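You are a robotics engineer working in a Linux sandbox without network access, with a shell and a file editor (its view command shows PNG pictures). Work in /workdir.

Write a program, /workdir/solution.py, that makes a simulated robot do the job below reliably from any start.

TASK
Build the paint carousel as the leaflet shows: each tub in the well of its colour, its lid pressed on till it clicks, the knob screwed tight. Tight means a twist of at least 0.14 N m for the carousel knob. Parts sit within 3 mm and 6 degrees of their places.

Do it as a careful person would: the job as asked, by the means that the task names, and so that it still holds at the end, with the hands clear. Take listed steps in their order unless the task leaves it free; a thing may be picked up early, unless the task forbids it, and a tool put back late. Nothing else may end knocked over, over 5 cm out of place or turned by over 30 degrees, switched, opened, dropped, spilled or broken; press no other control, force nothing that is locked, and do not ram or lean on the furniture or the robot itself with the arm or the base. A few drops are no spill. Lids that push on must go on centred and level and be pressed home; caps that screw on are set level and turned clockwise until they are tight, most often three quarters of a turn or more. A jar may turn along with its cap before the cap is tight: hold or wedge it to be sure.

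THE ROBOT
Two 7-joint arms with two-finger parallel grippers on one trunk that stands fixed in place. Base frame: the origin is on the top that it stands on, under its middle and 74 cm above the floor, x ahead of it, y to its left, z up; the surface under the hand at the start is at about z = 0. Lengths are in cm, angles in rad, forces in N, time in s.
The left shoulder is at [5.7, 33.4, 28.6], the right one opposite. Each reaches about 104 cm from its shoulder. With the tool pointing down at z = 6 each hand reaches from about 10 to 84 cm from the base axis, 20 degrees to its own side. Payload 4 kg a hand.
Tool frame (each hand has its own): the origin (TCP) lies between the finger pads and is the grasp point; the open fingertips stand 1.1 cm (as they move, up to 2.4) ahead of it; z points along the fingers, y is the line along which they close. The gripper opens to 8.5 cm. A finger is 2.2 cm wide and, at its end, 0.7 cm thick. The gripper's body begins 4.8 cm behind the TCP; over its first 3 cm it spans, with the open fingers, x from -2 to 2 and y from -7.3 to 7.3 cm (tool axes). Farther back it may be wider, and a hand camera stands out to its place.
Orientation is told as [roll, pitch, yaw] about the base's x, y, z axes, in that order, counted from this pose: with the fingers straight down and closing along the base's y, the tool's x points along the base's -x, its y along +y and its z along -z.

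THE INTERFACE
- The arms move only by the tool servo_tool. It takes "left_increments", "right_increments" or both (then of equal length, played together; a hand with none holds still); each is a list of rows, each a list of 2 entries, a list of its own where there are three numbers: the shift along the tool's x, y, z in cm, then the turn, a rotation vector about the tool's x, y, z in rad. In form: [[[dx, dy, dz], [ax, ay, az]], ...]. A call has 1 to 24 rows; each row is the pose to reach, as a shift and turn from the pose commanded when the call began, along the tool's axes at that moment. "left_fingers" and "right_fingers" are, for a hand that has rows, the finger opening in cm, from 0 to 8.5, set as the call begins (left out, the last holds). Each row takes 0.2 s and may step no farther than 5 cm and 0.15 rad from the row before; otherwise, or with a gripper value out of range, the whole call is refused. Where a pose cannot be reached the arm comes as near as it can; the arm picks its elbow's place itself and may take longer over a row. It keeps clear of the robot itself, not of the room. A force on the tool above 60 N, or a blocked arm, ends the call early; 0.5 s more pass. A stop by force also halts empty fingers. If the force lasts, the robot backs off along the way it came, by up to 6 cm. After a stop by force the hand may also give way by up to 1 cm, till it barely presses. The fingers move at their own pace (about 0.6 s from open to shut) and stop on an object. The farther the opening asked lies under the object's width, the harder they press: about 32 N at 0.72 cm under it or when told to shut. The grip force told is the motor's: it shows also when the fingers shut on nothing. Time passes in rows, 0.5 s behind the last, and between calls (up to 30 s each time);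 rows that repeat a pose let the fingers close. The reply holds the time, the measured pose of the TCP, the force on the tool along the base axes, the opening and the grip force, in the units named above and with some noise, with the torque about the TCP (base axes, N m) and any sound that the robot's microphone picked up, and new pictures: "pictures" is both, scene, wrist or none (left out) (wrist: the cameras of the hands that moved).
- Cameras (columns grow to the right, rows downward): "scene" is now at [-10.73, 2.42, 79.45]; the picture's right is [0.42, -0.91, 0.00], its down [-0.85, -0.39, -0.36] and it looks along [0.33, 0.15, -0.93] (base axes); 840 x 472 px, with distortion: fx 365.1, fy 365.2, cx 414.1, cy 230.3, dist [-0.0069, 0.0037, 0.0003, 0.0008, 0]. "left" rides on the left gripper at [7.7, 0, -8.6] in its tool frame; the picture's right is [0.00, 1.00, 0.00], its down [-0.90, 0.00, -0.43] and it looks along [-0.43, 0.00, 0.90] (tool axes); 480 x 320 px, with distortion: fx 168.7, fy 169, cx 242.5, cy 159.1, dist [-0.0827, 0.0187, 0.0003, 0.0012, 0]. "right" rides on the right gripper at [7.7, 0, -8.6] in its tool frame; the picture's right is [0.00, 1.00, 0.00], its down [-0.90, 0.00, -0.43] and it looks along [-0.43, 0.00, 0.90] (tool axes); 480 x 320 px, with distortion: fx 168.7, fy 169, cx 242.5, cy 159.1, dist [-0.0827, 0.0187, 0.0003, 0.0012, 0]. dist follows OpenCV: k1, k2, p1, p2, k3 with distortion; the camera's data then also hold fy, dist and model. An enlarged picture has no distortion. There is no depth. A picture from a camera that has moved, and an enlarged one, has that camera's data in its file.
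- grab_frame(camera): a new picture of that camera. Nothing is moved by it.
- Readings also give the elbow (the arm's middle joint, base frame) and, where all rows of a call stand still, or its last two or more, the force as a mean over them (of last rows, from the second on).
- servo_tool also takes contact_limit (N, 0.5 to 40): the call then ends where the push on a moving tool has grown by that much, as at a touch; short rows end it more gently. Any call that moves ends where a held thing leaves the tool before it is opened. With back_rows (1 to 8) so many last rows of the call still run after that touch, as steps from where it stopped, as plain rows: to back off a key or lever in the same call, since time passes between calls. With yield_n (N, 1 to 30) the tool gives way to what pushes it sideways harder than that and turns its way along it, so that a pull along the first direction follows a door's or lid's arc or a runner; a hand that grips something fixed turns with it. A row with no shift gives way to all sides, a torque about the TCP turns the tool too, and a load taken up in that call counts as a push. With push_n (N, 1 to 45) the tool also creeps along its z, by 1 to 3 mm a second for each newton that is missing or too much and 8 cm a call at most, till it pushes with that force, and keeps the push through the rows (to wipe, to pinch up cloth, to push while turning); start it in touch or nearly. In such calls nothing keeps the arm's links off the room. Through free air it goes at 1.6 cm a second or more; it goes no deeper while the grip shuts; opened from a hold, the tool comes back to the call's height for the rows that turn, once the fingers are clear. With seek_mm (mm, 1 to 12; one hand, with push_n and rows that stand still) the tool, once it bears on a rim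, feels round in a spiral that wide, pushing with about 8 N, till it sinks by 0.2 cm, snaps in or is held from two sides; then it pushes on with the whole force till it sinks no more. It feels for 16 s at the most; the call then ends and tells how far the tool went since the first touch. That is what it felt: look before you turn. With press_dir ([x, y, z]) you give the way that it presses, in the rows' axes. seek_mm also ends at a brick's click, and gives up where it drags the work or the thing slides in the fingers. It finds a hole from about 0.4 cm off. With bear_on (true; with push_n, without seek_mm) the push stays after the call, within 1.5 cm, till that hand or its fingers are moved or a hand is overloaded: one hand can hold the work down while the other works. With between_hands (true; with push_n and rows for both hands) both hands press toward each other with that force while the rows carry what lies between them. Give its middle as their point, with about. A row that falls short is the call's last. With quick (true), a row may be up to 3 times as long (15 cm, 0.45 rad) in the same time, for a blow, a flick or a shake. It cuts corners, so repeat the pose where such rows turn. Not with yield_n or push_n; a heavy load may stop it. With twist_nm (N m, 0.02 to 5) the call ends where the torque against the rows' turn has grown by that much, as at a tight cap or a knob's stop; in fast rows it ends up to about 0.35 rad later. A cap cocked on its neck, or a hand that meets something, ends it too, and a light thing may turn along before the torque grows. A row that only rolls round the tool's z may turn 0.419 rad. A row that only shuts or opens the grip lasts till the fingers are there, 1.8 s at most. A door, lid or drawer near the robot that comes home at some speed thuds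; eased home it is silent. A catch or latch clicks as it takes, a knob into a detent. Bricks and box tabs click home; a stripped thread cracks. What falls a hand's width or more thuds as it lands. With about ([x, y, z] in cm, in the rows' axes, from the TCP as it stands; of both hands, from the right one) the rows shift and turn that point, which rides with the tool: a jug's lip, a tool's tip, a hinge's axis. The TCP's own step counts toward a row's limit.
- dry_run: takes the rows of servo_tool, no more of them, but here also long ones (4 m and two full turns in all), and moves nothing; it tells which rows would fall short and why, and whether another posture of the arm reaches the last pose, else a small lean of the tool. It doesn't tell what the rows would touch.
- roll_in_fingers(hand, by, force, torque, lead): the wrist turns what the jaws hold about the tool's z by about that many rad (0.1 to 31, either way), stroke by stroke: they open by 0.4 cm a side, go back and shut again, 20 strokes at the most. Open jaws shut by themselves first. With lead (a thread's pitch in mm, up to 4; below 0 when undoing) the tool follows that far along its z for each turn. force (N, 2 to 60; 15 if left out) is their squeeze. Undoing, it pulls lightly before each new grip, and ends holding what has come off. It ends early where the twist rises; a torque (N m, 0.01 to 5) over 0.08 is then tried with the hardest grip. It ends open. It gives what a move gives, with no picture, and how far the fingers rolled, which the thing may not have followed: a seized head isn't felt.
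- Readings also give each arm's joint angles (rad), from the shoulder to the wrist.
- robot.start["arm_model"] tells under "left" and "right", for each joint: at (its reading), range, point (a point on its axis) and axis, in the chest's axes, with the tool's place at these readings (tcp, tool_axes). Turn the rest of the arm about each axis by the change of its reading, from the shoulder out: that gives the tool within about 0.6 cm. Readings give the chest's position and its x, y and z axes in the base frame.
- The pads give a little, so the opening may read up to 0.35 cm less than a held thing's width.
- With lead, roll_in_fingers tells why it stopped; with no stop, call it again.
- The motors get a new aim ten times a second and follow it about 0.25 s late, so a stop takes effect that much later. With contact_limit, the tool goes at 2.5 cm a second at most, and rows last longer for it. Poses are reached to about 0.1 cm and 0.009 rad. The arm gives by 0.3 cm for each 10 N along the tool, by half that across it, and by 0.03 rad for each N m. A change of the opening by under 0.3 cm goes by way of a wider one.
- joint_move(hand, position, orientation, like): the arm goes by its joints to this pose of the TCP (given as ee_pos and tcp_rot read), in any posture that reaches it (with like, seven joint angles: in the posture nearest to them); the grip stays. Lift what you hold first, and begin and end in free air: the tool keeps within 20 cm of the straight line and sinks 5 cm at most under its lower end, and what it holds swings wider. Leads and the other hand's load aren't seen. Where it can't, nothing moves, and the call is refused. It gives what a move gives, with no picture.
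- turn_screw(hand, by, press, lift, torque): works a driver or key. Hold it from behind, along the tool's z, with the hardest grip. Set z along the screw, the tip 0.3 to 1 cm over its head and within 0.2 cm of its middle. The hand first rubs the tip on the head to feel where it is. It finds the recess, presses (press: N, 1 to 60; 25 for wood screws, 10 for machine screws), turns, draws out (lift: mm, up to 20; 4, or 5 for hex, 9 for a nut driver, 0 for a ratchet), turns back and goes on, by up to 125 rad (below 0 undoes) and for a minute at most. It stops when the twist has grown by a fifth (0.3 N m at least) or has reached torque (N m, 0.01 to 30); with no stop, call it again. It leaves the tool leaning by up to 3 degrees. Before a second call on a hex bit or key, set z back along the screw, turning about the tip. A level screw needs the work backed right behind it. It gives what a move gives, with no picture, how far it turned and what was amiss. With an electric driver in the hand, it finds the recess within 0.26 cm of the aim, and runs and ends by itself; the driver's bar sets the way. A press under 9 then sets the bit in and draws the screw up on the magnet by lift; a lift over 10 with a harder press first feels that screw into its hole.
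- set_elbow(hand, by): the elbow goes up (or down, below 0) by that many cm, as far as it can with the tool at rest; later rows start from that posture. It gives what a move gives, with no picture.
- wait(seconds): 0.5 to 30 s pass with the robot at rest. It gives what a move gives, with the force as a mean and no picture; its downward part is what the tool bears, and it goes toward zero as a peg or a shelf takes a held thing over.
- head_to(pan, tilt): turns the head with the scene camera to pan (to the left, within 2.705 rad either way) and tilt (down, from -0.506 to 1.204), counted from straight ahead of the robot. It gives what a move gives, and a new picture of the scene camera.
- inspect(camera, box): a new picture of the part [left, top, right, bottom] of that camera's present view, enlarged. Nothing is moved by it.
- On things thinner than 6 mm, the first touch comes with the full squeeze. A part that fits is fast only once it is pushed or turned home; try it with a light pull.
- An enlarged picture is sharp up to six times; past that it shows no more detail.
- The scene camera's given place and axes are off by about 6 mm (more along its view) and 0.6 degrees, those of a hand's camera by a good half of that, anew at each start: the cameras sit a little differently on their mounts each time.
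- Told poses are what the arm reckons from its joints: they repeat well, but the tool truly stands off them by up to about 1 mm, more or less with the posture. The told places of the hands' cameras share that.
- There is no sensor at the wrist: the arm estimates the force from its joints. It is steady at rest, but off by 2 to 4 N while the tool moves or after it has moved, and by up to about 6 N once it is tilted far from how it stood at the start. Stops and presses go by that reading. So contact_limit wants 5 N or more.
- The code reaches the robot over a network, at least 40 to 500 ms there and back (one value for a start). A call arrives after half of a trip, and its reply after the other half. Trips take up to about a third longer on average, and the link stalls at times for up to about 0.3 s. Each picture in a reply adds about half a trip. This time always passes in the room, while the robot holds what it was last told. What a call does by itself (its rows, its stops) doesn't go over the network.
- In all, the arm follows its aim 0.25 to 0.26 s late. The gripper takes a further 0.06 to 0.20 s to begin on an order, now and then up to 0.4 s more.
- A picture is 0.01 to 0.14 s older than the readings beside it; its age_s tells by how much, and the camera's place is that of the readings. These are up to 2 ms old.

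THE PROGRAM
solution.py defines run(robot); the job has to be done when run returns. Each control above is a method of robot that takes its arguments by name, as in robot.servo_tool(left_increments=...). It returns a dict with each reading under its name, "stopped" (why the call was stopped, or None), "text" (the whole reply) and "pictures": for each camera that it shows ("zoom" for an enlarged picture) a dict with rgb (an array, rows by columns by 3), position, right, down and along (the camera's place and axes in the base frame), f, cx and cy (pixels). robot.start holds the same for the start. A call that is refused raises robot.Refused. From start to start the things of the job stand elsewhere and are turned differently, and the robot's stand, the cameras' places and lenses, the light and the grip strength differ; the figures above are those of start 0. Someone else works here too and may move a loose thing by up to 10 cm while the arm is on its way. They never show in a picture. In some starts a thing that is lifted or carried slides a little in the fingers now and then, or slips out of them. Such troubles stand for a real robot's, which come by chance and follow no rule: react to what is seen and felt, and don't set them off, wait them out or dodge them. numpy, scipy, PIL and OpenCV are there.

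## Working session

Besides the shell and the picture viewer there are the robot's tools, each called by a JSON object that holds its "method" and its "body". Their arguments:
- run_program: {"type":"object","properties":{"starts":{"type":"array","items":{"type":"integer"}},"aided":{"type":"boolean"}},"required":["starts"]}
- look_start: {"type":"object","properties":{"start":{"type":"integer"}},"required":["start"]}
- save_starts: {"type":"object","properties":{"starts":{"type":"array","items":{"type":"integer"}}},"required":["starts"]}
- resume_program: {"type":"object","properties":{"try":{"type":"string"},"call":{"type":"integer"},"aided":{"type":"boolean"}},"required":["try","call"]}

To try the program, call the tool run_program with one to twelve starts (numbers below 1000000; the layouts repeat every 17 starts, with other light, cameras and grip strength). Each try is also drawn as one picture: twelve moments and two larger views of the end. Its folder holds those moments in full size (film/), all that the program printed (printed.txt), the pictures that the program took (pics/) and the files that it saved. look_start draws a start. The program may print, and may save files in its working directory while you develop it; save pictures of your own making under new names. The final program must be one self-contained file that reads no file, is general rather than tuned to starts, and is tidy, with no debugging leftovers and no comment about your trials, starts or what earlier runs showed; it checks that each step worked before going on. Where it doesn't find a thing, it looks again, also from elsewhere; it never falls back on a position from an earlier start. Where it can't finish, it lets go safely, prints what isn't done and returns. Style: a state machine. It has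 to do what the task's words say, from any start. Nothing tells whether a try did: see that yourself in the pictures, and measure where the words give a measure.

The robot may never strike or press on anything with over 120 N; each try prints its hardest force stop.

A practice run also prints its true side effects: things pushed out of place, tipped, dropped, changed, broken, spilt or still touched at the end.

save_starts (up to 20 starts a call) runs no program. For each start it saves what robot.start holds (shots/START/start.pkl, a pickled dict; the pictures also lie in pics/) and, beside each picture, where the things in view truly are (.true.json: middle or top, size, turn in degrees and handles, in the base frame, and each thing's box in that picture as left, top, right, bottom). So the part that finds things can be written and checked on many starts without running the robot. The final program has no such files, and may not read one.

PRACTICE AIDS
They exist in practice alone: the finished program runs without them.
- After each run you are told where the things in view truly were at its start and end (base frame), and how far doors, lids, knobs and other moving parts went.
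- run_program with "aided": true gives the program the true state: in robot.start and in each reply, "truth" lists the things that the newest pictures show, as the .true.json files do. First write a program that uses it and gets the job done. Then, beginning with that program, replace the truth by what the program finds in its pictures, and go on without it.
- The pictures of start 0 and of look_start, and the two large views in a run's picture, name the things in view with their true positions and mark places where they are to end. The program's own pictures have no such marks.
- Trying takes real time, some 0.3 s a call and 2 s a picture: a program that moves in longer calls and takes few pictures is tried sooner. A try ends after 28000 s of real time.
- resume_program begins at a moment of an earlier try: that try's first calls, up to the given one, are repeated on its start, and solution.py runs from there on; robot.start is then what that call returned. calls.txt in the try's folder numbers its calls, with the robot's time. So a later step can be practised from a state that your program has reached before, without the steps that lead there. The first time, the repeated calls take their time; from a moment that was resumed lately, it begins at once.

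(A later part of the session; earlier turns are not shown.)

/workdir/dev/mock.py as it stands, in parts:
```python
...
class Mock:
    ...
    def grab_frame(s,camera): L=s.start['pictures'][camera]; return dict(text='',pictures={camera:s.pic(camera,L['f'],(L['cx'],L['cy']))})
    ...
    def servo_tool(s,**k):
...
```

{"method": "resume_program", "body": {"try": "014_start17", "call": 375, "aided": true}}

```text
start 17: the program ran to its end; ended at 711 s after 26 calls; force stops 0; side effects: pc lid yellow is still touched; picture: runs/015_start17/film.png
truly, at the start (base frame, cm): carousel foot middle [34.0, 20.0, 5.5], turned -90.0 degrees; bearing ring middle [21.6, 31.9, 1.2], turned 152.0 degrees; carousel turntable middle [35.7, 42.5, 2.7], turned -90.0 degrees; red paint tub middle [27.6, -10.0, 2.8], turned 98.0 degrees; yellow paint tub middle [28.2, -0.5, 2.8], turned 116.0 degrees; green paint tub middle [18.8, 14.0, 1.9], turned 149.0 degrees; blue paint tub middle [15.9, -6.9, 1.9], turned 156.0 degrees; purple paint tub middle [13.6, 21.6, 1.9], turned 163.0 degrees; carrying grip middle [43.4, 26.9, 1.8], turned 179.0 degrees; red tub lid middle [21.6, 4.9, 1.5], turned -91.0 degrees; yellow tub lid middle [52.9, -14.3, 0.6], turned -160.0 degrees; green tub lid middle [11.0, 2.1, 0.6], turned -14.0 degrees; blue tub lid middle [48.8, -6.7, 0.6], turned -114.0 degrees; purple tub lid middle [40.1, 9.6, 0.6], turned -84.0 degrees; carousel knob middle [21.5, 60.4, 0.9], turned -110.0 degrees; carousel leaflet middle [56.5, 20.0, 13.3], turned -90.0 degrees
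truly, at the end (base frame, cm): carousel foot middle [34.0, 20.0, 5.5], turned -90.0 degrees; carousel turntable middle [34.0, 20.0, 4.7], turned -90.0 degrees; red paint tub middle [28.3, 19.9, 5.6], turned 100.0 degrees; yellow paint tub middle [32.3, 14.4, 5.6], turned 90.0 degrees; green paint tub middle [38.8, 16.6, 5.6], turned 152.0 degrees; blue paint tub middle [38.7, 23.5, 5.7], turned 165.0 degrees; purple paint tub middle [32.3, 25.5, 5.7], turned -166.0 degrees; carrying grip middle [34.0, 20.1, 8.3], turned -173.0 degrees; red tub lid middle [28.3, 19.9, 7.5], turned -91.0 degrees; yellow tub lid middle [32.3, 14.5, 8.1], turned -176.0 degrees; green tub lid middle [11.0, 2.1, 0.6], turned -14.0 degrees; blue tub lid middle [48.8, -6.7, 0.6], turned -114.0 degrees; purple tub lid middle [40.1, 9.6, 0.6], turned -84.0 degrees; carousel knob middle [34.0, 20.0, 11.2], turned 131.0 degrees; paint tub board middle [31.5, -2.5, 0.5], turned -90.0 degrees; carousel leaflet middle [56.5, 20.0, 13.3], turned -90.0 degrees
0.9, 0.4, -0.1] 3.48 None None
[0, 0, 0.06] {} [32.43, 14.31, 10.15] [0.7, 0.2, 1.0] 3.48 None None
[0, 0, 0.06] {} [32.39, 14.3, 10.04] [-0.7, 0.1, 0.0] 3.48 None None
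[0, 0, 0.06] {} [32.39, 14.31, 10.05] [-0.5, 0.1, 0.3] 3.48 None None
[0, 0, 0.06] {} [32.43, 14.31, 9.94] [-0.4, 0.4, 0.5] 3.48 None None
[0, 0, 0.06] {} [32.43, 14.31, 9.94] [-0.4, 0.4, 0.6] 3.48 None None
[0, 0, 0.06] {} [32.41, 14.31, 9.89] [-0.3, 1.3, 1.7] 3.48 None None
    [('yellow paint tub', {'centre': [32.3, 14.5, 5.6], 'yaw': 89.0, 'tilt': 0, 'foot_top_z': [3.7, 7.5]}), ('yellow tub lid', {'centre': [32.3, 14.5, 7.8], 'yaw': -175.0, 'tilt': 1, 'foot_top_z': [7.3, 8.4]})]
[0, 0, 0.06] {} [32.42, 14.21, 9.76] [0.4, 0.7, 0.2] 3.48 None None
[0, 0, 0.06] {} [32.42, 14.22, 9.78] [0.2, 0.6, 0.5] 3.48 None None
[0, 0, 0.06] {} [32.4, 14.25, 9.68] [-0.6, 0.7, 1.3] 3.48 None None
    [('yellow paint tub', {'centre': [32.3, 14.4, 5.6], 'yaw': 90.0, 'tilt': 0, 'foot_top_z': [3.7, 7.5]}), ('yellow tub lid', {'centre': [32.3, 14.4, 7.6], 'yaw': -175.0, 'tilt': 1, 'foot_top_z': [7.0, 8.2]})]
[0, 0, 0.06] {} [32.41, 14.25, 9.68] [-0.8, 1.0, 0.7] 3.48 None None
[0, 0, 0.06] {} [32.41, 14.25, 9.65] [-0.6, 0.6, 2.3] 3.48 None None
    [('yellow paint tub', {'centre': [32.3, 14.4, 5.6], 'yaw': 90.0, 'tilt': 0, 'foot_top_z': [3.7, 7.5]}), ('yellow tub lid', {'centre': [32.3, 14.4, 7.6], 'yaw': -175.0, 'tilt': 1, 'foot_top_z': [7.0, 8.2]})]
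[0, 0, 0.06] {} [32.41, 14.26, 9.63] [-0.7, 0.4, 2.5] 3.48 None None
[0, 0, 0.06] {} [32.44, 14.31, 9.58] [-0.2, 0.1, 4.0] 3.48 None None
    [('yellow paint tub', {'centre': [32.3, 14.4, 5.5], 'yaw': 90.0, 'tilt': 0, 'foot_top_z': [3.6, 7.5]}), ('yellow tub lid', {'centre': [32.3, 14.4, 7.5], 'yaw': -175.0, 'tilt': 1, 'foot_top_z': [7.0, 8.1]})]
[0, 0, 0] {'right_fingers': 4.8} [32.4, 14.24, 9.43] [0.0, 1.0, 0.1] 4.8 None None
    [('yellow paint tub', {'centre': [32.3, 14.4, 5.6], 'yaw': 90.0, 'tilt': 0, 'foot_top_z': [3.7, 7.5]}), ('yellow tub lid', {'centre': [32.3, 14.4, 7.6], 'yaw': -176.0, 'tilt': 0, 'foot_top_z': [7.0, 8.1]})]
[0, 0, -0.1] {} [32.42, 14.24, 9.55] [-0.5, 0.8, -0.7] 4.8 None None
[0, 0, 0] {'right_fingers': 2.5} [32.42, 14.23, 9.54] [-1.2, 1.1, -0.4] 3.48 None None
[0, 0, -0.5] {} [32.4, 14.28, 10.04] [0.2, 0.9, -1.1] 3.48 None None
    [('yellow paint tub', {'centre': [32.3, 14.4, 5.6], 'yaw': 90.0, 'tilt': 0, 'foot_top_z': [3.7, 7.5]}), ('yellow tub lid', {'centre': [32.3, 14.5, 8.1], 'yaw': -176.0, 'tilt': 1, 'foot_top_z': [7.5, 8.7]})]
```

```bash
cd /workdir; cat > solution.py <<'E'
import numpy as np
def run(robot):
    def tr():
        r=robot.grab_frame(camera='right')
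        print('   ',[(t['name'],t['centre'],t['tilt'],t['foot_top_z']) for t in r['truth'] if 'yellow' in t['name'] or 'red' in t['name']])
    def go(d,n=3,**k):
        r=robot.servo_tool(right_increments=[[list(d),[0,0,0]]]*n,**k)
        print(d,k,r['right_ee_pos'],r['right_wrist_force'],r['right_opening'],r.get('heard'),r['stopped'])
        return r
    print(robot.start['text'][:900]); tr()
    go([0,0,-.05]);go([0,0,0],right_fingers=2.5)
    go([0,0,-.5]); tr()
    go([0,0,.5]); go([0,0,0],n=8,push_n=14); tr()
    go([0,0,0],right_fingers=4.8); tr()
E
```

```text
(no output)
```

{"method": "resume_program", "body": {"try": "014_start17", "call": 377, "aided": true}}

```text
start 17: the program ran to its end; ended at 702 s after 10 calls; force stops 0; side effects: none; picture: runs/016_start17/film.png
truly, at the start (base frame, cm): carousel foot middle [34.0, 20.0, 5.5], turned -90.0 degrees; bearing ring middle [21.6, 31.9, 1.2], turned 152.0 degrees; carousel turntable middle [35.7, 42.5, 2.7], turned -90.0 degrees; red paint tub middle [27.6, -10.0, 2.8], turned 98.0 degrees; yellow paint tub middle [28.2, -0.5, 2.8], turned 116.0 degrees; green paint tub middle [18.8, 14.0, 1.9], turned 149.0 degrees; blue paint tub middle [15.9, -6.9, 1.9], turned 156.0 degrees; purple paint tub middle [13.6, 21.6, 1.9], turned 163.0 degrees; carrying grip middle [43.4, 26.9, 1.8], turned 179.0 degrees; red tub lid middle [21.6, 4.9, 1.5], turned -91.0 degrees; yellow tub lid middle [52.9, -14.3, 0.6], turned -160.0 degrees; green tub lid middle [11.0, 2.1, 0.6], turned -14.0 degrees; blue tub lid middle [48.8, -6.7, 0.6], turned -114.0 degrees; purple tub lid middle [40.1, 9.6, 0.6], turned -84.0 degrees; carousel knob middle [21.5, 60.4, 0.9], turned -110.0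 degrees; carousel leaflet middle [56.5, 20.0, 13.3], turned -90.0 degrees
truly, at the end (base frame, cm): carousel turntable middle [34.0, 20.1, 4.7], turned -89.0 degrees; red paint tub middle [28.2, 19.9, 5.6], turned 101.0 degrees; yellow paint tub middle [32.4, 14.5, 5.6], turned 89.0 degrees; green paint tub middle [38.8, 16.8, 5.6], turned 153.0 degrees; blue paint tub middle [38.7, 23.6, 5.6], turned 166.0 degrees; purple paint tub middle [32.2, 25.5, 5.6], turned -165.0 degrees; carrying grip middle [34.0, 20.1, 8.3], turned -172.0 degrees; red tub lid middle [28.2, 19.9, 7.5], turned -90.0 degrees; yellow tub lid middle [32.4, 14.5, 7.6], turned -174.0 degrees; green tub lid middle [11.0, 2.1, 0.6], turned -14.0 degrees; blue tub lid middle [48.8, -6.7, 0.6], turned -114.0 degrees; purple tub lid middle [40.1, 9.6, 0.6], turned -84.0 degrees; carousel knob middle [34.0, 20.0, 11.2], turned 131.0 degrees; paint tub board middle [31.5, -2.5, 0.5], turned -90.0 degrees; carousel leaflet middle [56.5, 20.0, 13.3], turned -90.0 degrees; carousel part board middle [31.5, 42.5, 0.5], turned -90.0 degrees
time: 692.1
left_ee_pos: [23.24, 57.55, 40.58]
left_tcp_rot: [0.0, 0.0, -2.182]
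left_wrist_force: [0.4, 0.9, 0.5]
left_mean force: [-0.17, 1.08, 0.53]
left_wrist_torque: [-0.01, 0.04, -0.06]
left_opening: 4.56
left_grasp_force: 0.1
left_joint angles: [-0.754, -0.04, 0.197, 1.581, 0.009, 1.599, -0.007]
left_elbow: [4.5, 32.3, 70.58]
right_ee_pos: [32.46, 14.29, 9.51]
right_tcp_rot: [0.009, 0.003, 2.088]
right_wrist_force: [-0.8, 0.3, -0.5]
right_mean force: [-0.58, 0.96, 0.14]
right_wrist_torque: [0.06, -0.05, 0.09]
right_opening: 4.8
right_grasp_force: 0.0
right_joint angles: [0.869, 0.796, -0.337, 1.428, 0.288, 0.977, -2.33]
right_elbow: [25.8, -10.5, 58.2]
right joints allow a turn about the tool's z of: [1.571, -5.934]
chest position: [-0.0, -0.01, 28.57]
chest axes: [[1.0, 0.0, 0.0], [0.0, 1.0, 0.0], [0.0, 0.0, 1.0]]
head pan, tilt: [0.002, 1.08]
heard: snap
    [('red paint tub', [28.3, 20.0, 5.6], 0, [3.7, 7.5]), ('yellow paint tub', [32.3, 14.5, 5.6], 0, [3.7, 7.5]), ('red tub lid', [28.3, 20.0, 7.5], 0, [6.9, 8.0]), ('yellow tub lid', [32.3, 14.5, 7.6], 0, [7.0, 8.1])]
[0, 0, -0.05] {} [32.46, 14.29, 9.33] [-0.6, 0.5, 0.3] 4.8 None None
[0, 0, 0] {'right_fingers': 2.5} [32.46, 14.3, 9.34] [-0.5, 0.6, 1.0] 3.48 None None
[0, 0, -0.5] {} [32.44, 14.3, 9.85] [-0.4, 0.9, -0.9] 3.48 None None
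    [('red paint tub', [28.3, 20.0, 5.6], 0, [3.7, 7.5]), ('yellow paint tub', [32.3, 14.4, 6.1], 0, [4.2, 8.0]), ('red tub lid', [28.3, 20.0, 7.5], 0, [6.9, 8.0]), ('yellow tub lid', [32.3, 14.4, 8.1], 0, [7.5, 8.6])]
[0, 0, 0.5] {} [32.41, 14.26, 9.32] [-0.8, 1.3, 0.2] 3.48 None None
[0, 0, 0] {'push_n': 14} [32.47, 14.33, 8.7] [-1.4, -0.3, 10.8] 3.48 None None
    [('red paint tub', [28.2, 19.8, 5.6], 2, [3.6, 7.6]), ('yellow paint tub', [32.4, 14.5, 5.5], 2, [3.5, 7.4]), ('red tub lid', [28.2, 19.8, 7.5], 2, [6.9, 8.1]), ('yellow tub lid', [32.4, 14.4, 7.5], 2, [6.9, 8.1])]
[0, 0, 0] {'right_fingers': 4.8} [32.47, 14.3, 8.73] [-1.2, 1.8, -0.5] 4.8 None None
    [('red paint tub', [28.2, 19.9, 5.6], 0, [3.7, 7.5]), ('yellow paint tub', [32.4, 14.5, 5.6], 0, [3.7, 7.5]), ('red tub lid', [28.2, 19.9, 7.5], 0, [6.9, 8.0]), ('yellow tub lid', [32.4, 14.5, 7.6], 0, [7.0, 8.1])]
```

```bash
cd /workdir; for d in 006 007 008 009 010; do echo == $d; tail -22 runs/${d}_start3/printed.txt | cut -c1-210; done
```

```text
== 006
time: 152.8 | left_ee_pos: [35.78, 3.67, 13.67] | left_tcp_rot: [0.003, -0.004, -2.986] | left_wrist_force: [-4.0, 1.5, 9.2] | left_wrist_torque: [-0.23, 0.01, 0.08] | left_opening: 3.19 | left_grasp_force: 29.
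    [('carousel foot', [35.8, 3.7, 5.5], 145.0, 0), ('carousel turntable', [35.8, 3.7, 4.7], -2.0, 0), ('carrying grip', [35.8, 3.7, 8.3], -43.0, 0), ('carousel knob', [35.8, 3.7, 11.9], 126.0, 0)]
time: 156.2 | left_ee_pos: [35.76, 3.68, 13.63] | left_tcp_rot: [0.004, 0.003, 2.101] | left_wrist_force: [-5.8, 0.1, 10.0] | left_wrist_torque: [-0.08, -0.03, 0.15] | left_opening: 3.19 | left_grasp_force: 29.
    [('carousel foot', [35.8, 3.7, 5.5], 145.0, 0), ('carousel turntable', [35.8, 3.7, 4.7], -2.0, 0), ('carrying grip', [35.8, 3.7, 8.3], -43.0, 0), ('carousel knob', [35.8, 3.7, 11.9], 57.0, 0)]
time: 159.5 | left_ee_pos: [35.75, 3.67, 13.61] | left_tcp_rot: [0.0, 0.004, 0.901] | left_wrist_force: [-2.8, 1.1, 9.5] | left_wrist_torque: [-0.17, 0.19, 0.2] | left_opening: 3.19 | left_grasp_force: 29.2 | l
    [('carousel foot', [35.8, 3.7, 5.5], 145.0, 0), ('carousel turntable', [35.8, 3.7, 4.7], -2.0, 0), ('carrying grip', [35.8, 3.7, 8.3], -43.0, 0), ('carousel knob', [35.8, 3.7, 11.8], -12.0, 0)]
time: 162.8 | left_ee_pos: [35.75, 3.69, 13.58] | left_tcp_rot: [-0.003, 0.002, -0.297] | left_wrist_force: [-3.9, -0.1, 8.6] | left_wrist_torque: [-0.2, 0.14, 0.1] | left_opening: 3.19 | left_grasp_force: 29.5
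    [('carousel foot', [35.8, 3.7, 5.5], 145.0, 0), ('carousel turntable', [35.8, 3.7, 4.7], -2.0, 0), ('carrying grip', [35.8, 3.7, 8.3], -43.0, 0), ('carousel knob', [35.8, 3.7, 11.8], -80.0, 0)]
time: 196.0 | left_ee_pos: [35.76, 3.67, 13.54] | left_tcp_rot: [0.002, -0.007, -0.304] | left_wrist_force: [-0.2, 2.2, -0.6] | left_mean force: [-0.11, 2.35, -0.49] | left_wrist_torque: [-0.4, 0.09, 0.19] | le
    [('carousel foot', [35.8, 3.7, 5.5], 145.0, 0), ('carousel turntable', [35.8, 3.7, 4.7], -2.0, 0), ('carrying grip', [35.8, 3.7, 8.3], -43.0, 0), ('carousel knob', [35.8, 3.7, 11.7], -81.0, 0)]
time: 229.3 | left_ee_pos: [35.72, 3.68, 13.41] | left_tcp_rot: [-0.007, -0.011, -0.298] | left_wrist_force: [-0.8, 2.0, 1.3] | left_mean force: [-0.76, 2.04, 1.25] | left_wrist_torque: [-0.28, -0.13, 0.13] | l
    [('carousel foot', [35.8, 3.7, 5.5], 145.0, 0), ('carousel turntable', [35.8, 3.7, 4.7], -2.0, 0), ('carrying grip', [35.8, 3.7, 8.3], -43.0, 0), ('carousel knob', [35.8, 3.7, 11.6], -81.0, 0)]
time: 262.6 | left_ee_pos: [35.77, 3.71, 13.26] | left_tcp_rot: [-0.012, -0.01, -0.3] | left_wrist_force: [0.5, 2.2, 1.0] | left_mean force: [0.38, 2.28, 1.22] | left_wrist_torque: [-0.38, 0.11, 0.03] | left_op
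    [('carousel foot', [35.8, 3.7, 5.5], 145.0, 0), ('carousel turntable', [35.8, 3.7, 4.7], -2.0, 0), ('carrying grip', [35.8, 3.7, 8.3], -43.0, 0), ('carousel knob', [35.8, 3.7, 11.4], -81.0, 0)]
== 007
time: 295.6 | left_ee_pos: [35.79, 3.7, 13.24] | left_tcp_rot: [-0.021, -0.016, -0.295] | left_wrist_force: [-0.5, 1.4, 1.3] | left_mean force: [-0.52, 1.23, 1.44] | left_wrist_torque: [-0.26, -0.02, 0.06] | le
    [('foot', [35.8, 3.7, 5.5], 145.0, 0), ('turntable', [35.8, 3.7, 4.7], -2.0, 0), ('grip', [35.8, 3.7, 8.3], -43.0, 0), ('knob', [35.8, 3.7, 11.3], -81.0, 0)]
time: 330.2 | left_ee_pos: [35.83, 3.69, 13.16] | left_tcp_rot: [-0.021, -0.014, -0.293] | left_wrist_force: [0.3, 1.8, 0.7] | left_mean force: [-0.05, 2.29, 0.61] | left_wrist_torque: [-0.15, 0.07, 0.04] | lef
    [('foot', [35.8, 3.7, 5.5], 145.0, 0), ('turntable', [35.8, 3.7, 4.7], -2.0, 0), ('grip', [35.8, 3.7, 8.3], -43.0, 0), ('knob', [35.8, 3.7, 11.2], -81.0, 0)]
time: 355.0 | left_ee_pos: [35.74, 3.72, 13.13] | left_tcp_rot: [-0.01, 0.017, 1.492] | left_wrist_force: [-1.1, 1.9, 1.3] | left_mean force: [-1.15, 1.9, 1.31] | left_wrist_torque: [-0.35, -0.1, -0.03] | left_
    [('foot', [35.8, 3.7, 5.5], 145.0, 0), ('turntable', [35.8, 3.7, 4.7], -2.0, 0), ('grip', [35.8, 3.7, 8.3], -43.0, 0), ('knob', [35.8, 3.7, 11.2], -165.0, 0)]
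{'stopped': 'the twist at the wrist rose to the torque asked for', 'time': 355.0, 'chest position': [-0.01, 0.02, 28.57], 'chest axes': [[1.0, 0.0, 0.0], [0.0, 1.0, 0.0], [0.0, 0.0, 1.0]], 'head pan, tilt': [0.
== 008
([0.04, 0.04, 0.06], 2.531)
hold 2.4 time: 457.9 | left_ee_pos: [35.89, 3.6, 12.41] | left_tcp_rot: [-0.002, 0.01, 2.531] | left_wrist_force: [-0.8, 1.6, 1.4] | left_mean force: [-0.88, 1.53, 1.44] | left_wrist_torque: [-0.36, 0.03, 0.04]
0.4 time: 465.0 | left_ee_pos: [36.0, 3.35, 10.99] | left_tcp_rot: [-0.007, 0.017, 2.171] | left_wrist_force: [0.0, -0.8, 17.2] | left_wrist_torque: [-0.14, 0.4, 0.02] | left_opening: 3.13 | left_grasp_force: 2
    [('foot', [35.8, 3.7, 5.5], 144.0, 0), ('knob', [35.8, 3.7, 11.2], -166.0, 0)]
hold 5 time: 467.4 | left_ee_pos: [36.0, 3.34, 10.99] | left_tcp_rot: [-0.007, 0.017, 2.171] | left_wrist_force: [1.5, 0.5, 1.9] | left_mean force: [1.38, 0.65, 2.29] | left_wrist_torque: [-0.15, 0.36, -0.05] |
([-0.02, -0.05, -0.05], 2.171)
hold 2.4 time: 473.2 | left_ee_pos: [36.0, 3.34, 11.0] | left_tcp_rot: [-0.007, 0.017, 2.171] | left_wrist_force: [1.1, 0.2, 2.0] | left_mean force: [1.18, 0.22, 1.97] | left_wrist_torque: [-0.1, 0.35, -0.03] |
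0.5 time: 480.7 | left_ee_pos: [35.93, 3.07, 9.87] | left_tcp_rot: [-0.011, 0.014, 1.812] | left_wrist_force: [-3.5, -0.2, 16.0] | left_wrist_torque: [-0.24, 0.22, 0.08] | left_opening: 3.15 | left_grasp_force:
    [('foot', [35.8, 3.7, 5.5], 144.0, 0), ('knob', [35.8, 3.7, 11.2], -166.0, 0)]
hold 5 time: 483.0 | left_ee_pos: [35.93, 3.07, 9.87] | left_tcp_rot: [-0.011, 0.014, 1.812] | left_wrist_force: [0.2, 1.6, 1.4] | left_mean force: [0.36, 1.62, 1.71] | left_wrist_torque: [-0.33, 0.11, -0.01] |
([0.03, 0.02, 0.01], 1.812)
hold 2.4 time: 488.7 | left_ee_pos: [35.93, 3.06, 9.87] | left_tcp_rot: [-0.009, 0.014, 1.812] | left_wrist_force: [-0.7, 2.0, 1.9] | left_mean force: [-0.5, 1.93, 1.77] | left_wrist_torque: [-0.41, 0.0, 0.02] 
0.7 time: 493.0 | left_ee_pos: [35.91, 2.89, 8.82] | left_tcp_rot: [-0.004, 0.012, 1.695] | left_wrist_force: [0.1, 2.3, 2.7] | left_wrist_torque: [-0.32, 0.13, 0.0] | left_opening: 3.04 | left_grasp_force: 25.
    [('foot', [35.8, 3.7, 5.5], 144.0, 0), ('knob', [35.8, 3.7, 11.2], -166.0, 0)]
hold 5 time: 494.7 | left_ee_pos: [35.91, 2.89, 8.82] | left_tcp_rot: [-0.004, 0.012, 1.697] | left_wrist_force: [0.4, 2.8, 2.1] | left_mean force: [0.41, 2.63, 2.27] | left_wrist_torque: [-0.43, 0.06, 0.05] | 
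([0.08, 0.06, 0.07], 1.697)
hold 2.4 time: 499.9 | left_ee_pos: [35.89, 2.89, 8.83] | left_tcp_rot: [0.0, 0.012, 1.695] | left_wrist_force: [0.5, 2.1, 1.2] | left_mean force: [0.17, 2.2, 1.46] | left_wrist_torque: [-0.33, 0.07, 0.11] | le
1.0 time: 507.4 | left_ee_pos: [35.59, 2.69, 8.8] | left_tcp_rot: [-0.004, 0.005, 1.356] | left_wrist_force: [-7.7, 3.3, 20.5] | left_wrist_torque: [-0.23, 0.36, 0.57] | left_opening: 3.09 | left_grasp_force: 2
    [('foot', [35.8, 3.7, 5.5], 144.0, 0), ('knob', [35.8, 3.7, 11.2], -166.0, 0)]
hold 5 time: 509.7 | left_ee_pos: [35.58, 2.69, 8.8] | left_tcp_rot: [-0.003, 0.005, 1.354] | left_wrist_force: [1.1, 1.4, 0.7] | left_mean force: [1.32, 1.7, 0.53] | left_wrist_torque: [-0.27, 0.14, 0.02] | le
([0.01, -0.01, 0.0], 1.354)
hold 2.4 time: 515.0 | left_ee_pos: [35.55, 2.7, 8.81] | left_tcp_rot: [0.0, 0.004, 1.354] | left_wrist_force: [0.4, 2.3, -0.1] | left_mean force: [0.5, 2.19, 0.72] | left_wrist_torque: [-0.37, 0.1, -0.06] | le
== 009
    [('turntable', [35.8, 3.7, 4.7], -2.0, 2), ('tub', [15.8, -25.3, 1.9], 46.0, 0), ('lid', [32.6, 8.5, 7.3], -18.0, 0)]
hold 5 time: 500.7 | left_ee_pos: [32.62, 8.52, 8.75] | left_tcp_rot: [0.002, 0.002, 2.164] | left_wrist_force: [-0.5, 1.7, 1.0] | left_mean force: [-0.51, 1.61, 1.05] | left_wrist_torque: [-0.24, -0.03, 0.09] 
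go left [32.557  8.508 13.   ] err [0.043 0.052 0.06 ] [-0.006 -0.004 -0.001] q [ 0.794  0.372  0.072  2.054 -0.044  0.712  0.283] t 501.8 None [-0.1, 0.1, -0.8] 5.04
bluelid_set [197, 135, 289, 196] 5.16 times; it has an f, cx and cy of its own (320, 480, 3) 0.5019338130950928
    [('turntable', [35.8, 3.6, 4.7], -3.0, 0), ('tub', [15.8, -25.3, 1.9], 46.0, 0), ('lid', [32.7, 8.4, 7.4], -18.0, 1)]
hold 0 time: 504.1 | left_ee_pos: [32.59, 8.56, 12.98] | left_tcp_rot: [0.002, 0.002, 2.164] | left_wrist_force: [0.5, 0.5, -0.7] | left_mean force: [0.35, 0.45, -0.76] | left_wrist_torque: [-0.12, 0.13, 0.02] 
go left [32.557  8.508 11.2  ] err [ 0.013  0.062 -0.05 ] [-0.004 -0.001 -0.002] q [ 0.789  0.414  0.066  2.075 -0.047  0.653  0.288] t 505.0 None [0.3, 1.4, 0.3] 0.0
go left [32.557  8.508  9.   ] err [0.033 0.062 1.28 ] [-0.004 -0.001 -0.002] q [ 0.787  0.433  0.065  2.086 -0.049  0.623  0.288] t 507.4 stopped in row 8 (left hand): the force on the tool changed by as much 
time: 507.4 | left_ee_pos: [32.59, 8.57, 10.28] | left_tcp_rot: [0.002, 0.002, 2.164] | left_wrist_force: [0.8, 1.4, 2.2] | left_wrist_torque: [-0.33, 0.07, 0.03] | left_opening: 0.0 | left_grasp_force: 20.1 | 
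hold 0 time: 509.7 | left_ee_pos: [32.55, 8.58, 10.24] | left_tcp_rot: [0.002, 0.002, 2.166] | left_wrist_force: [-0.9, 4.6, 11.8] | left_mean force: [-0.48, 3.9, 9.66] | left_wrist_torque: [-0.34, 0.1, 0.04] |
    [('foot', [35.8, 3.7, 5.5], 145.0, 0), ('turntable', [35.8, 3.7, 4.7], -2.0, 2), ('tub', [15.8, -25.3, 1.9], 46.0, 0), ('lid', [32.6, 8.4, 7.3], -18.0, 0)]
hold 0 time: 512.3 | left_ee_pos: [32.54, 8.59, 10.22] | left_tcp_rot: [0.002, 0.004, 2.164] | left_wrist_force: [-1.1, 4.2, 15.6] | left_mean force: [-0.86, 4.07, 14.5] | left_wrist_torque: [-0.39, 0.17, 0.0] 
    [('foot', [35.8, 3.7, 5.5], 145.0, 0), ('turntable', [35.8, 3.7, 4.7], -3.0, 2), ('tub', [15.8, -25.3, 1.9], 46.0, 0), ('lid', [32.6, 8.4, 7.3], -18.0, 0)]
hold 0 time: 514.8 | left_ee_pos: [32.56, 8.6, 10.21] | left_tcp_rot: [0.002, 0.005, 2.164] | left_wrist_force: [-1.9, 5.4, 20.0] | left_mean force: [-1.94, 5.23, 19.72] | left_wrist_torque: [-0.4, 0.13, -0.03]
    [('foot', [35.8, 3.7, 5.5], 145.0, 0), ('turntable', [35.8, 3.7, 4.7], -3.0, 2), ('tub', [15.8, -25.3, 1.9], 46.0, 0), ('lid', [32.7, 8.5, 7.3], -18.0, 0)]
hold 0 time: 517.3 | left_ee_pos: [32.58, 8.61, 10.2] | left_tcp_rot: [0.0, 0.005, 2.164] | left_wrist_force: [-2.8, 5.8, 24.6] | left_mean force: [-2.88, 5.84, 24.32] | left_wrist_torque: [-0.33, 0.15, -0.02] 
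    [('foot', [35.8, 3.7, 5.5], 145.0, 0), ('turntable', [35.8, 3.6, 4.7], -3.0, 2), ('tub', [15.8, -25.3, 1.9], 46.0, 0), ('lid', [32.7, 8.5, 7.3], -18.0, 0)]
hold 0 time: 519.9 | left_ee_pos: [32.63, 8.6, 10.18] | left_tcp_rot: [0.0, 0.005, 2.164] | left_wrist_force: [-3.8, 6.2, 29.8] | left_mean force: [-3.92, 6.46, 29.53] | left_wrist_torque: [-0.23, 0.14, -0.02] 
    [('foot', [35.8, 3.6, 5.5], 145.0, 0), ('turntable', [35.8, 3.6, 4.7], -3.0, 2), ('tub', [15.8, -25.3, 1.9], 46.0, 0), ('lid', [32.7, 8.5, 7.3], -18.0, 1)]
go left [32.557  8.508 13.   ] err [-0.087 -0.068 -1.24 ] [ 0.    -0.002  0.002] q [ 0.794  0.4    0.065  2.07  -0.04   0.668  0.274] t 521.6 None [0.3, 1.2, -0.1] 8.53
bluelid_on [191, 139, 290, 205] 4.78 times; it has an f, cx and cy of its own (320, 480, 3) 0.49272704124450684
    [('turntable', [35.8, 3.6, 4.7], -3.0, 0), ('tub', [15.8, -25.3, 1.9], 46.0, 0), ('lid', [32.7, 8.4, 7.4], -17.0, 1)]
== 010
tt_held [180, 153, 302, 235] 3.80 times; it has an f, cx and cy of its own (320, 480, 3) 0.70345139503479
hold 2.4000000000000004 time: 146.0 | left_ee_pos: [37.57, 23.88, 20.01] | left_tcp_rot: [-0.001, -0.003, 1.807] | left_wrist_force: [1.0, 0.5, -1.5] | left_mean force: [1.16, 0.49, -1.43] | left_wrist_torque: 
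go left [35. 15. 30.] err [ 0.04 -0.19 -0.02] [0.002 0.002 0.002] q [ 0.913  0.099  0.398  1.784 -0.038  1.267 -0.506] t 148.8 None [-1.3, 2.7, -1.8] 3.19
go right [35.   2.  31.5] err [-0.12  0.02  0.  ] [0.    0.003 0.004] q [ 0.045  0.258 -0.23   2.217 -1.435  1.023 -0.768] t 150.9 None [2.0, -0.4, 2.7] 8.53
tt_side [172, 113, 309, 205] 3.41 times; it has an f, cx and cy of its own (320, 480, 3) 0.8586101531982422
go left [35. 15. 30.] err [ 0.02 -0.17 -0.07] [0.004 0.002 0.007] q [ 0.873  0.099  0.353  1.784 -0.035  1.267  1.052] t 154.2 None [0.1, -0.4, -1.7] 3.19
tt_side2 [172, 113, 309, 205] 3.41 times; it has an f, cx and cy of its own (320, 480, 3) 0.6393256187438965
go left [35. 15. 30.] err [ 0.01 -0.14 -0.1 ] [ 0.004 -0.002  0.003] q [ 0.506  0.052  0.602  2.096 -0.785  1.21   2.035] t 156.2 None [-1.7, 0.3, -1.1] 3.19
tt_under [169, 114, 312, 210] 3.26 times; it has an f, cx and cy of its own (320, 480, 3) 0.5552477836608887
go left [35. 15. 30.] err [ 0.03 -0.22 -0.12] [0.    0.    0.005] q [ 0.82   0.099  0.293  1.785 -0.03   1.262  0.819] t 158.6 None [-0.6, 2.0, -1.2] 3.19
go right [ 35.  -25.   31.5] err [-0.04 -0.03 -0.06] [-0.    -0.001 -0.004] q [-0.518  0.34   0.115  2.073 -0.848  1.621 -0.552] t 160.7 None [1.1, 1.3, 4.3] 8.53
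go left [37.6 23.9 22. ] err [-0.06 -0.09 -0.02] [ 0.002 -0.001  0.005] q [ 0.614  0.155  0.382  2.005 -0.065  0.993  1.134] t 162.3 None [-0.1, 1.2, -0.2] 3.19
go left [37.6   23.9    6.352] err [ 0.02  -0.04  -0.092] [ 0.004 -0.001  0.005] q [ 0.489  0.492  0.274  2.229 -0.29   0.452  1.354] t 163.8 None [-1.1, 1.4, -1.6] 3.19
go left [37.6   23.9    5.352] err [ 0.    -0.07  -0.002] [ 0.004 -0.001  0.005] q [ 0.473  0.517  0.255  2.234 -0.302  0.421  1.365] t 165.4 None [-1.3, 1.4, 0.7] 3.19
hold 5.2 time: 167.1 | left_ee_pos: [37.64, 23.82, 5.34] | left_tcp_rot: [-0.002, -0.004, 1.805] | left_wrist_force: [-0.3, 0.5, 0.0] | left_mean force: [-0.1, 0.63, -0.02] | left_wrist_torque: [-0.15, 0.1, 0.1
go left [37.6 23.9 22. ] err [-0.03 -0.08  0.03] [ 0.001 -0.003  0.005] q [ 0.602  0.154  0.367  2.005 -0.063  0.991  1.133] t 168.8 None [-0.8, 0.0, -1.0] 5.25
{'name': 'carousel foot', 'centre': [35.8, 3.7, 5.5], 'size': [13.0, 13.0, 11.1], 'yaw': 145.0, 'tilt': 0, 'foot_top_z': [0.0, 11.1]}
go left [35. 30. 30.] err [ 0.   -0.08 -0.02] [ 0.001 -0.003  0.006] q [ 0.525 -0.035  0.412  1.918  0.016  1.251  1.216] t 170.3 None [0.5, -0.4, -0.7] 5.25
go right [35.8 -6.  20. ] err [-0.09 -0.01 -0.07] [0.002 0.001 0.002] q [-0.119  0.581 -0.11   2.344 -1.422  1.087 -0.251] t 172.3 None [3.7, 1.7, 5.1] 8.53
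go right [35.8 -4.  14. ] err [-0.11  0.03 -0.04] [0.004 0.004 0.006] q [ 0.007  0.67  -0.117  2.344 -1.569  0.927 -0.159] t 173.4 None [2.2, 2.0, 3.4] 8.53
stud_side [200, 138, 281, 192] 5.88 times; it has an f, cx and cy of its own (320, 480, 3) 0.5142486095428467
foot_side [153, 28, 328, 145] 2.54 times; it has an f, cx and cy of its own (320, 480, 3) 0.4312632083892822
```

```bash
cd /workdir; cat runs/013_start17/printed.txt | cut -c1-170 | head -70; tail -32 runs/013_start17/solution.py | cut -c1-220; grep -o "'text':.*" runs/007_start3/printed.txt | cut -c1-1300
```

```text
Traceback (most recent call last):
  File "solution.py", line 1446, in run
    Job(robot).run()
    ~~~~~~~~~~~~~~^^
  File "solution.py", line 1120, in run
    state = getattr(self, state.name.lower())()
  File "solution.py", line 1497, in g
    return f(self)
  File "solution.py", line 1155, in survey
    if self.world.locate(view) is not None:
       ~~~~~~~~~~~~~~~~~^^^^^^
  File "solution.py", line 1464, in g
    r = f(self, *a, **k); after(self, r, *a, **k); return r
  File "solution.py", line 626, in locate
    before = [self.seat(part) for part in (self.tubs if table.done else [self.ring])]
              ~~~~~~~~~^^^^^^
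  File "solution.py", line 595, in seat
    return np.r_[place[:2], part.floor + part.shape.half]
                 ~~~~~^^^^
TypeError: 'NoneType' object is not subscriptable
    if control == 'dry_run' and 'fall short' in r['text']: _log('      dry', r['text'][:160].replace('\n', ' '))
_wrap(Link, 'call', _called)
_wrap(Hands, 'go', lambda s, r, *a, **k: _log('    at', s.arm.name, s.arm.pose.p, angles_of(s.arm.pose), 'q', s.arm.reading('joint angles').round(1)))
_wrap(Hands, 'take', lambda s, r, *a: _log('    took', _ps(s.hold), s.arm.reading('opening'), s.arm.reading('grasp_force')))
_wrap(Hands, 'measure_hold', lambda s, r: _log(f'    hold v{_N[0]}', _ps(s.hold), s.hold.axis))
_wrap(World, 'locate', lambda s, r, v: _log(f'    locate v{_N[0]}', r and round(r, 2), s.post))
_wrap(World, 'scan', lambda s, r, *a: _log(f'    scan v{_N[0]} missing', [p.name for p in s.parts if p.pose is None]))
_fl = fit_loose
def fit_loose(part, *a):
    r = _fl(part, *a)
    if _J.get('state') not in ('chart', 'search') and r[0] > -3: _log(f'    fit v{_N[0]}', part.name, round(r[0], 1), _ps(r[1]), 'true', _T.get(_tn(part)))
    return r
_rf = refine
def refine(shape, pose, views, spread, *a, **k):
    r = _rf(shape, pose, views, spread, *a, **k)
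    if _J.get('state') in ('grasp', 'carry', 'calibrate', 'review') or shape is TURNTABLE: _J.setdefault('sup', []).append(round(float(r.support), 2))
    return r
def _state(name):
    f = getattr(Job, name)
    def g(self):
        _J.update(job=self, state=name, sup=[]); _log(name.upper(), self.part.name, _ps(self.part.pose) if name in ('approach', 'screw', 'press') else self.aim if name == 'mount' else '')
        try:
            return f(self)
        except Trouble as t:
            _log('  !!! TROUBLE', name, self.part.name, t, self.arm.pose.p); raise
        except Exception:
            _log(traceback.format_exc()); raise
        finally:
            if _J['sup']: _log('    supports', _J['sup'])
    setattr(Job, name, g)
for _s in State:
    if _s is not State.END and _s is not State.CHOOSE: _state(_s.name.lower())
```

```bash
cd /workdir; cat runs/012_start17/printed.txt | cut -c1-170 | head -10;  head -12 runs/008_start3/printed.txt | cut -c1-330; tail -14 runs/008_start3/solution.py | cut -c1-200; tail -1 runs/007_start3/printed.txt | cut -c200-1400;  head -50 runs/009_start3/printed.txt | cut -c1-120;
```

```text
Traceback (most recent call last):
  File "solution.py", line 1446, in run
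    Job(robot).run()
    ~~~~~~~~~~~~~~^^
  File "solution.py", line 1120, in run
    state = getattr(self, state.name.lower())()
go left [35.8  3.7 12.8] err [ 0.05 -0.03 -0.01] [0.004 0.004 0.001] q [ 1.019  0.496  0.346  1.873 -0.222  0.817 -0.318] t 361.1 None [0.2, 2.8, 0.8] 4.77
([0.0, -0.01, 0.01], 2.901)
hold 2.4 time: 366.8 | left_ee_pos: [35.85, 3.66, 12.85] | left_tcp_rot: [0.0, -0.004, 2.9] | left_wrist_force: [1.2, 0.0, 0.5] | left_mean force: [0.75, 1.28, 0.45] | left_wrist_torque: [-0.46, 0.23, 0.03] | left_opening: 3.19 | left_grasp_force: 29.7 | left joints allow a turn about the tool's z of: [4.712, -3.665]
([0.02, 0.02, 0.02], 2.9)
go left [35.8  3.7 12.8] err [ 0.04 -0.03  0.05] [-0.001  0.002  0.007] q [ 1.014  0.49   0.339  1.878 -0.22   0.812 -0.3  ] t 371.2 None [1.2, -0.1, 1.1] 3.19
1 ([0.24, 0.18, 0.13], 2.876)
    [('foot', [35.8, 3.7, 5.5], 145.0, 0), ('knob', [35.8, 3.7, 11.2], -166.0, 0)]
go left [35.8  3.7 12.8] err [ 0.04 -0.03  0.05] [-0.001 -0.004  0.006] q [ 1.012  0.489  0.332  1.881 -0.213  0.805 -0.281] t 375.8 None [1.5, -1.2, 1.1] 3.19
2 ([0.21, 0.17, 0.15], 2.85)
    [('foot', [35.8, 3.7, 5.5], 145.0, 0), ('knob', [35.8, 3.7, 11.2], -166.0, 0)]
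go left [35.8  3.7 12.8] err [ 0.02 -0.02  0.05] [-0.002 -0.     0.006] q [ 1.005  0.487  0.325  1.881 -0.209  0.803 -0.26 ] t 380.5 None [-0.8, 0.5, 1.5] 3.19
3 ([0.25, 0.21, 0.15], 2.826)
    r=robot.joint_move(hand='left',position=[35.8,3.7,18],orientation=[0,0,3.0],like=[0.8,0.4,0,1.8,0,1,0]); L.take(r); L.cp,L.cR=np.array([35.8,3.7,18]),rot(3.)
    L.go([35.8,3.7,12.8],rot(2.9))
    def tz():
        v=[robot.wait(seconds=.5) for i in range(3)]
        return [x['left_wrist_torque'][2] for x in v], v[-1]['left_tcp_rot'][2]
    print(tz())
    hold(L,2.4); print(tz())
    for k in range(1,13):
        L.go([35.8,3.7,12.8],rot(2.9-.025*k)); print(k,tz()); st(robot,('knob','foot'))
    hold(L,5); print(tz()); hold(L,2.4); print(tz())
    for tq in (.2,.3,.4,.5,.7,1.):
        r=robot.servo_tool(left_increments=[[[0,0,0],[0,0,0]]]*6+[[[0,0,0],[0,0,.02*i]] for i in range(1,19)],push_n=20,twist_nm=tq); L.take(r)
        print(tq,brief(r,'left')); st(robot,('knob','foot'))
        hold(L,5); print(tz()); hold(L,2.4)
 tilt': [0.171, 1.126], 'fingers rolled': 1.274, 'strokes': 3, 'pictures': {}}
go left [35.8  3.7 16. ] err [0.   0.01 0.04] [ 0.002 -0.002  0.003] q [ 1.307  0.501  0.761  1.848 -0.415  0.956 -1.723
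car0 [132, 71, 351, 217] 2.07 times; it has an f, cx and cy of its own (320, 480, 3) 0.5841841697692871
knobon0 [193, 138, 291, 203] 4.84 times; it has an f, cx and cy of its own (320, 480, 3) 0.5265274047851562
go left [35.8  3.7 16. ] err [ 0.04 -0.03  0.02] [-0.003 -0.004 -0.   ] q [ 1.038  0.436  0.367  1.84  -0.194  0.897 -0.
car1 [132, 71, 351, 217] 2.07 times; it has an f, cx and cy of its own (320, 480, 3) 0.5885224342346191
knobon1 [193, 139, 290, 203] 4.89 times; it has an f, cx and cy of its own (320, 480, 3) 0.511948823928833
go left [35.8  3.7 16. ] err [0.05 0.   0.05] [-0.002 -0.003 -0.001] q [ 0.77   0.426 -0.005  1.829  0.003  0.883  0.864
car2 [133, 71, 352, 217] 2.08 times; it has an f, cx and cy of its own (320, 480, 3) 0.536017894744873
knobon2 [194, 138, 291, 203] 4.88 times; it has an f, cx and cy of its own (320, 480, 3) 0.5243821144104004
go left [35.8  3.7 16. ] err [0.05 0.05 0.03] [ 0.001 -0.003 -0.003] q [ 0.555  0.449 -0.305  1.822  0.173  0.894  1.906
car3 [132, 70, 352, 216] 2.06 times; it has an f, cx and cy of its own (320, 480, 3) 0.6711978912353516
knobon3 [193, 137, 290, 202] 4.88 times; it has an f, cx and cy of its own (320, 480, 3) 0.5119595527648926
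{'name': 'yellow paint tub', 'centre': [39.9, -10.9, 2.8], 'size': [3.2, 3.2, 3.8], 'yaw': 120.0, 'tilt': 0, 'foot_top_z
go left [35.8  3.7 22. ] err [0.01 0.02 0.05] [-0.001 -0.003 -0.   ] q [ 0.532  0.368 -0.332  1.723  0.138  1.072  1.932
go left [ 39.9 -10.9  22. ] err [ 0.06 -0.01  0.05] [0.003 0.003 0.003] q [ 0.895  0.653 -0.028  1.21   0.017  1.285  0.
go left [ 39.9 -10.9  11.8] err [ 0.02  0.02 -0.04] [ 0.003  0.004 -0.001] q [ 0.888  0.756 -0.038  1.368  0.031  1.023 
yellowtub_far [201, 126, 282, 180] 5.87 times; it has an f, cx and cy of its own (320, 480, 3) 0.47263145446777344
go left [ 39.9 -10.9   8.3] err [ 0.04 -0.01  0.02] [ 0.001  0.002 -0.001] q [ 0.888  0.803 -0.04   1.4    0.037  0.942 
yellowtub_near [195, 136, 290, 199] 5.00 times; it has an f, cx and cy of its own (320, 480, 3) 0.5283653736114502
go left [ 39.9   -10.9     5.252] err [ 0.03  -0.02   0.028] [ 0.001  0.002 -0.001] q [ 0.888  0.848 -0.042  1.421  0.04
hold 2.4000000000000004 time: 384.6 | left_ee_pos: [39.94, -10.92, 5.28] | left_tcp_rot: [0.002, -0.001, 1.499] | left_w
go left [ 39.9 -10.9  20. ] err [0.04 0.04 0.  ] [0. 0. 0.] q [ 0.89   0.665 -0.037  1.255  0.024  1.222  0.716] t 386.8
yellowtub_held [181, 153, 304, 234] 3.80 times; it has an f, cx and cy of its own (320, 480, 3) 0.6195931434631348
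hold 2.4000000000000004 time: 388.3 | left_ee_pos: [39.94, -10.86, 20.0] | left_tcp_rot: [0.0, 0.0, 1.5] | left_wrist_fo
go left [41.25   1.716 20.   ] err [-0.05  -0.026  0.   ] [ 0.004 -0.    -0.004] q [ 0.923  0.487  0.297  1.592 -0.152  
go left [41.25   1.716 13.   ] err [0.06  0.004 0.05 ] [ 0.002  0.    -0.004] q [ 0.899  0.581  0.267  1.688 -0.183  0.8
yellowwell_over [202, 128, 283, 182] 5.88 times; it has an f, cx and cy of its own (320, 480, 3) 0.5537502765655518
go left [41.25   1.716  9.5  ] err [0.01  0.014 0.05 ] [ 0.004 -0.    -0.003] q [ 0.887  0.635  0.248  1.724 -0.201  0.8
go left [41.25   1.716  7.   ] err [ 0.04  -0.026  1.06 ] [ 0.002  0.    -0.004] q [ 0.881  0.661  0.239  1.737 -0.208  
time: 396.8 | left_ee_pos: [41.29, 1.69, 8.06] | left_tcp_rot: [-0.002, -0.001, 2.789] | left_wrist_force: [-0.7, 2.5, 2
hold 5 time: 398.5 | left_ee_pos: [41.29, 1.69, 8.06] | left_tcp_rot: [-0.002, -0.001, 2.789] | left_wrist_force: [-0.6,
go left [41.25   1.716 13.   ] err [-0.04   0.054  0.   ] [-0.    -0.001 -0.   ] q [ 0.894  0.578  0.257  1.693 -0.176  
yellowtub_in [199, 131, 286, 190] 5.39 times; it has an f, cx and cy of its own (320, 480, 3) 0.47681140899658203
    [('turntable', [35.8, 3.7, 4.7], -2.0, 0), ('tub', [31.9, -31.4, 1.9], 96.0, 0), ('tub', [41.2, 1.7, 5.6], -166.0, 0
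{'name': 'yellow tub lid', 'centre': [37.6, -19.1, 1.5], 'size': [3.5, 3.5, 1.1], 'yaw': 9.0, 'tilt': 0, 'foot_top_z': [
go left [41.25   1.716 22.   ] err [-0.04   0.054 -0.02 ] [-0.    -0.001  0.001] q [ 0.904  0.463  0.269  1.559 -0.129  
go left [ 37.6 -19.1  22. ] err [ 0.03  0.   -0.04] [-0.004  0.002  0.003] q [ 1.002  0.792 -0.047  0.946  0.031  1.401 
go left [ 37.6 -19.1  10.5] err [0.09 0.   0.06] [ 0.    -0.     0.004] q [ 0.997  0.89  -0.054  1.129  0.045  1.124  0.
yellowlid_far [202, 126, 283, 180] 5.88 times; it has an f, cx and cy of its own (320, 480, 3) 0.5307536125183105
go left [ 37.6 -19.1   7. ] err [ 0.01 -0.03  0.08] [0.    0.002 0.004] q [ 0.997  0.932 -0.054  1.162  0.049  1.049  0.
yellowlid_near [195, 136, 289, 199] 5.03 times; it has an f, cx and cy of its own (320, 480, 3) 0.4383862018585205
go left [ 37.6   -19.1     3.422] err [0.08  0.01  0.028] [ 0.    -0.     0.004] q [ 0.995  0.983 -0.056  1.185  0.054  
hold 2.7 time: 411.8 | left_ee_pos: [37.68, -19.08, 3.46] | left_tcp_rot: [0.0, 0.0, 1.504] | left_wrist_force: [-0.3, 0
go left [ 37.6 -19.1  20. ] err [ 0.04  0.01 -0.04] [ 0.    -0.     0.004] q [ 1.     0.805 -0.051  0.986  0.037  1.351 
yellowlid_held [181, 153, 304, 235] 3.80 times; it has an f, cx and cy of its own (320, 480, 3) 0.6191463470458984
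hold 2.7 time: 416.5 | left_ee_pos: [37.64, -19.09, 19.96] | left_tcp_rot: [0.0, 0.0, 1.504] | left_wrist_force: [-0.7, 
go left [41.25   1.716 20.   ] err [-0.06   0.094 -0.08 ] [-0.006 -0.002  0.001] q [ 0.906  0.48   0.276  1.602 -0.148  
go left [41.25   1.716 14.   ] err [-0.02   0.034 -0.1  ] [-0.003 -0.001 -0.001] q [ 0.888  0.562  0.251  1.684 -0.171  
yellowlid_over [198, 132, 286, 190] 5.41 times; it has an f, cx and cy of its own (320, 480, 3) 0.6270511150360107
go left [41.25   1.716 10.5  ] err [-0.08   0.034 -0.04 ] [-0.004 -0.001 -0.001] q [ 0.878  0.614  0.234  1.726 -0.187  
```

```bash
cd /workdir; grep -v "^go\|^hold" runs/008_start3/printed.txt | sed 's/left_//g; s/| opening.*//' | cut -c1-170 | head -42
```

```text
([0.0, -0.01, 0.01], 2.901)
([0.02, 0.02, 0.02], 2.9)
1 ([0.24, 0.18, 0.13], 2.876)
    [('foot', [35.8, 3.7, 5.5], 145.0, 0), ('knob', [35.8, 3.7, 11.2], -166.0, 0)]
2 ([0.21, 0.17, 0.15], 2.85)
    [('foot', [35.8, 3.7, 5.5], 145.0, 0), ('knob', [35.8, 3.7, 11.2], -166.0, 0)]
3 ([0.25, 0.21, 0.15], 2.826)
    [('foot', [35.8, 3.7, 5.5], 145.0, 0), ('knob', [35.8, 3.7, 11.2], -166.0, 0)]
4 ([0.23, 0.18, 0.15], 2.799)
    [('foot', [35.8, 3.7, 5.5], 145.0, 0), ('knob', [35.8, 3.7, 11.2], -166.0, 0)]
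5 ([0.33, 0.31, 0.28], 2.782)
    [('foot', [35.8, 3.7, 5.5], 145.0, 0), ('knob', [35.8, 3.7, 11.2], -166.0, 0)]
6 ([0.3, 0.33, 0.25], 2.757)
    [('foot', [35.8, 3.7, 5.5], 145.0, 0), ('knob', [35.8, 3.7, 11.2], -166.0, 0)]
7 ([0.39, 0.37, 0.38], 2.73)
    [('foot', [35.8, 3.7, 5.5], 145.0, 0), ('knob', [35.8, 3.7, 11.2], -166.0, 0)]
8 ([0.38, 0.35, 0.34], 2.707)
    [('foot', [35.8, 3.7, 5.5], 144.0, 0), ('knob', [35.8, 3.7, 11.2], -166.0, 0)]
9 ([0.27, 0.26, 0.25], 2.679)
    [('foot', [35.8, 3.7, 5.5], 144.0, 0), ('knob', [35.8, 3.7, 11.2], -166.0, 0)]
10 ([0.23, 0.22, 0.2], 2.655)
    [('foot', [35.8, 3.7, 5.5], 144.0, 0), ('knob', [35.8, 3.7, 11.2], -166.0, 0)]
11 ([0.22, 0.23, 0.17], 2.629)
    [('foot', [35.8, 3.7, 5.5], 144.0, 0), ('knob', [35.8, 3.7, 11.2], -166.0, 0)]
12 ([0.22, 0.12, 0.08], 2.604)
    [('foot', [35.8, 3.7, 5.5], 144.0, 0), ('knob', [35.8, 3.7, 11.2], -166.0, 0)]
([0.02, 0.01, -0.01], 2.604)
([-0.01, -0.01, -0.01], 2.604)
0.2 time: 439.9 | ee_pos: [35.82, 3.67, 12.68] | tcp_rot: [-0.002, 0.004, 2.587] | wrist_force: [-1.3, 1.1, 0.7] | wrist_torque: [-0.24, -0.12, -0.15] 
    [('foot', [35.8, 3.7, 5.5], 144.0, 0), ('knob', [35.8, 3.7, 11.2], -166.0, 0)]
([-0.03, -0.02, -0.06], 2.587)
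0.3 time: 450.2 | ee_pos: [35.89, 3.6, 12.4] | tcp_rot: [-0.002, 0.01, 2.531] | wrist_force: [-0.6, 2.0, 1.6] | wrist_torque: [-0.41, 0.04, 0.05] 
    [('foot', [35.8, 3.7, 5.5], 144.0, 0), ('knob', [35.8, 3.7, 11.2], -166.0, 0)]
([0.04, 0.04, 0.06], 2.531)
0.4 time: 465.0 | ee_pos: [36.0, 3.35, 10.99] | tcp_rot: [-0.007, 0.017, 2.171] | wrist_force: [0.0, -0.8, 17.2] | wrist_torque: [-0.14, 0.4, 0.02] 
    [('foot', [35.8, 3.7, 5.5], 144.0, 0), ('knob', [35.8, 3.7, 11.2], -166.0, 0)]
([-0.02, -0.05, -0.05], 2.171)
0.5 time: 480.7 | ee_pos: [35.93, 3.07, 9.87] | tcp_rot: [-0.011, 0.014, 1.812] | wrist_force: [-3.5, -0.2, 16.0] | wrist_torque: [-0.24, 0.22, 0.08] 
    [('foot', [35.8, 3.7, 5.5], 144.0, 0), ('knob', [35.8, 3.7, 11.2], -166.0, 0)]
([0.03, 0.02, 0.01], 1.812)
0.7 time: 493.0 | ee_pos: [35.91, 2.89, 8.82] | tcp_rot: [-0.004, 0.012, 1.695] | wrist_force: [0.1, 2.3, 2.7] | wrist_torque: [-0.32, 0.13, 0.0] 
    [('foot', [35.8, 3.7, 5.5], 144.0, 0), ('knob', [35.8, 3.7, 11.2], -166.0, 0)]
```

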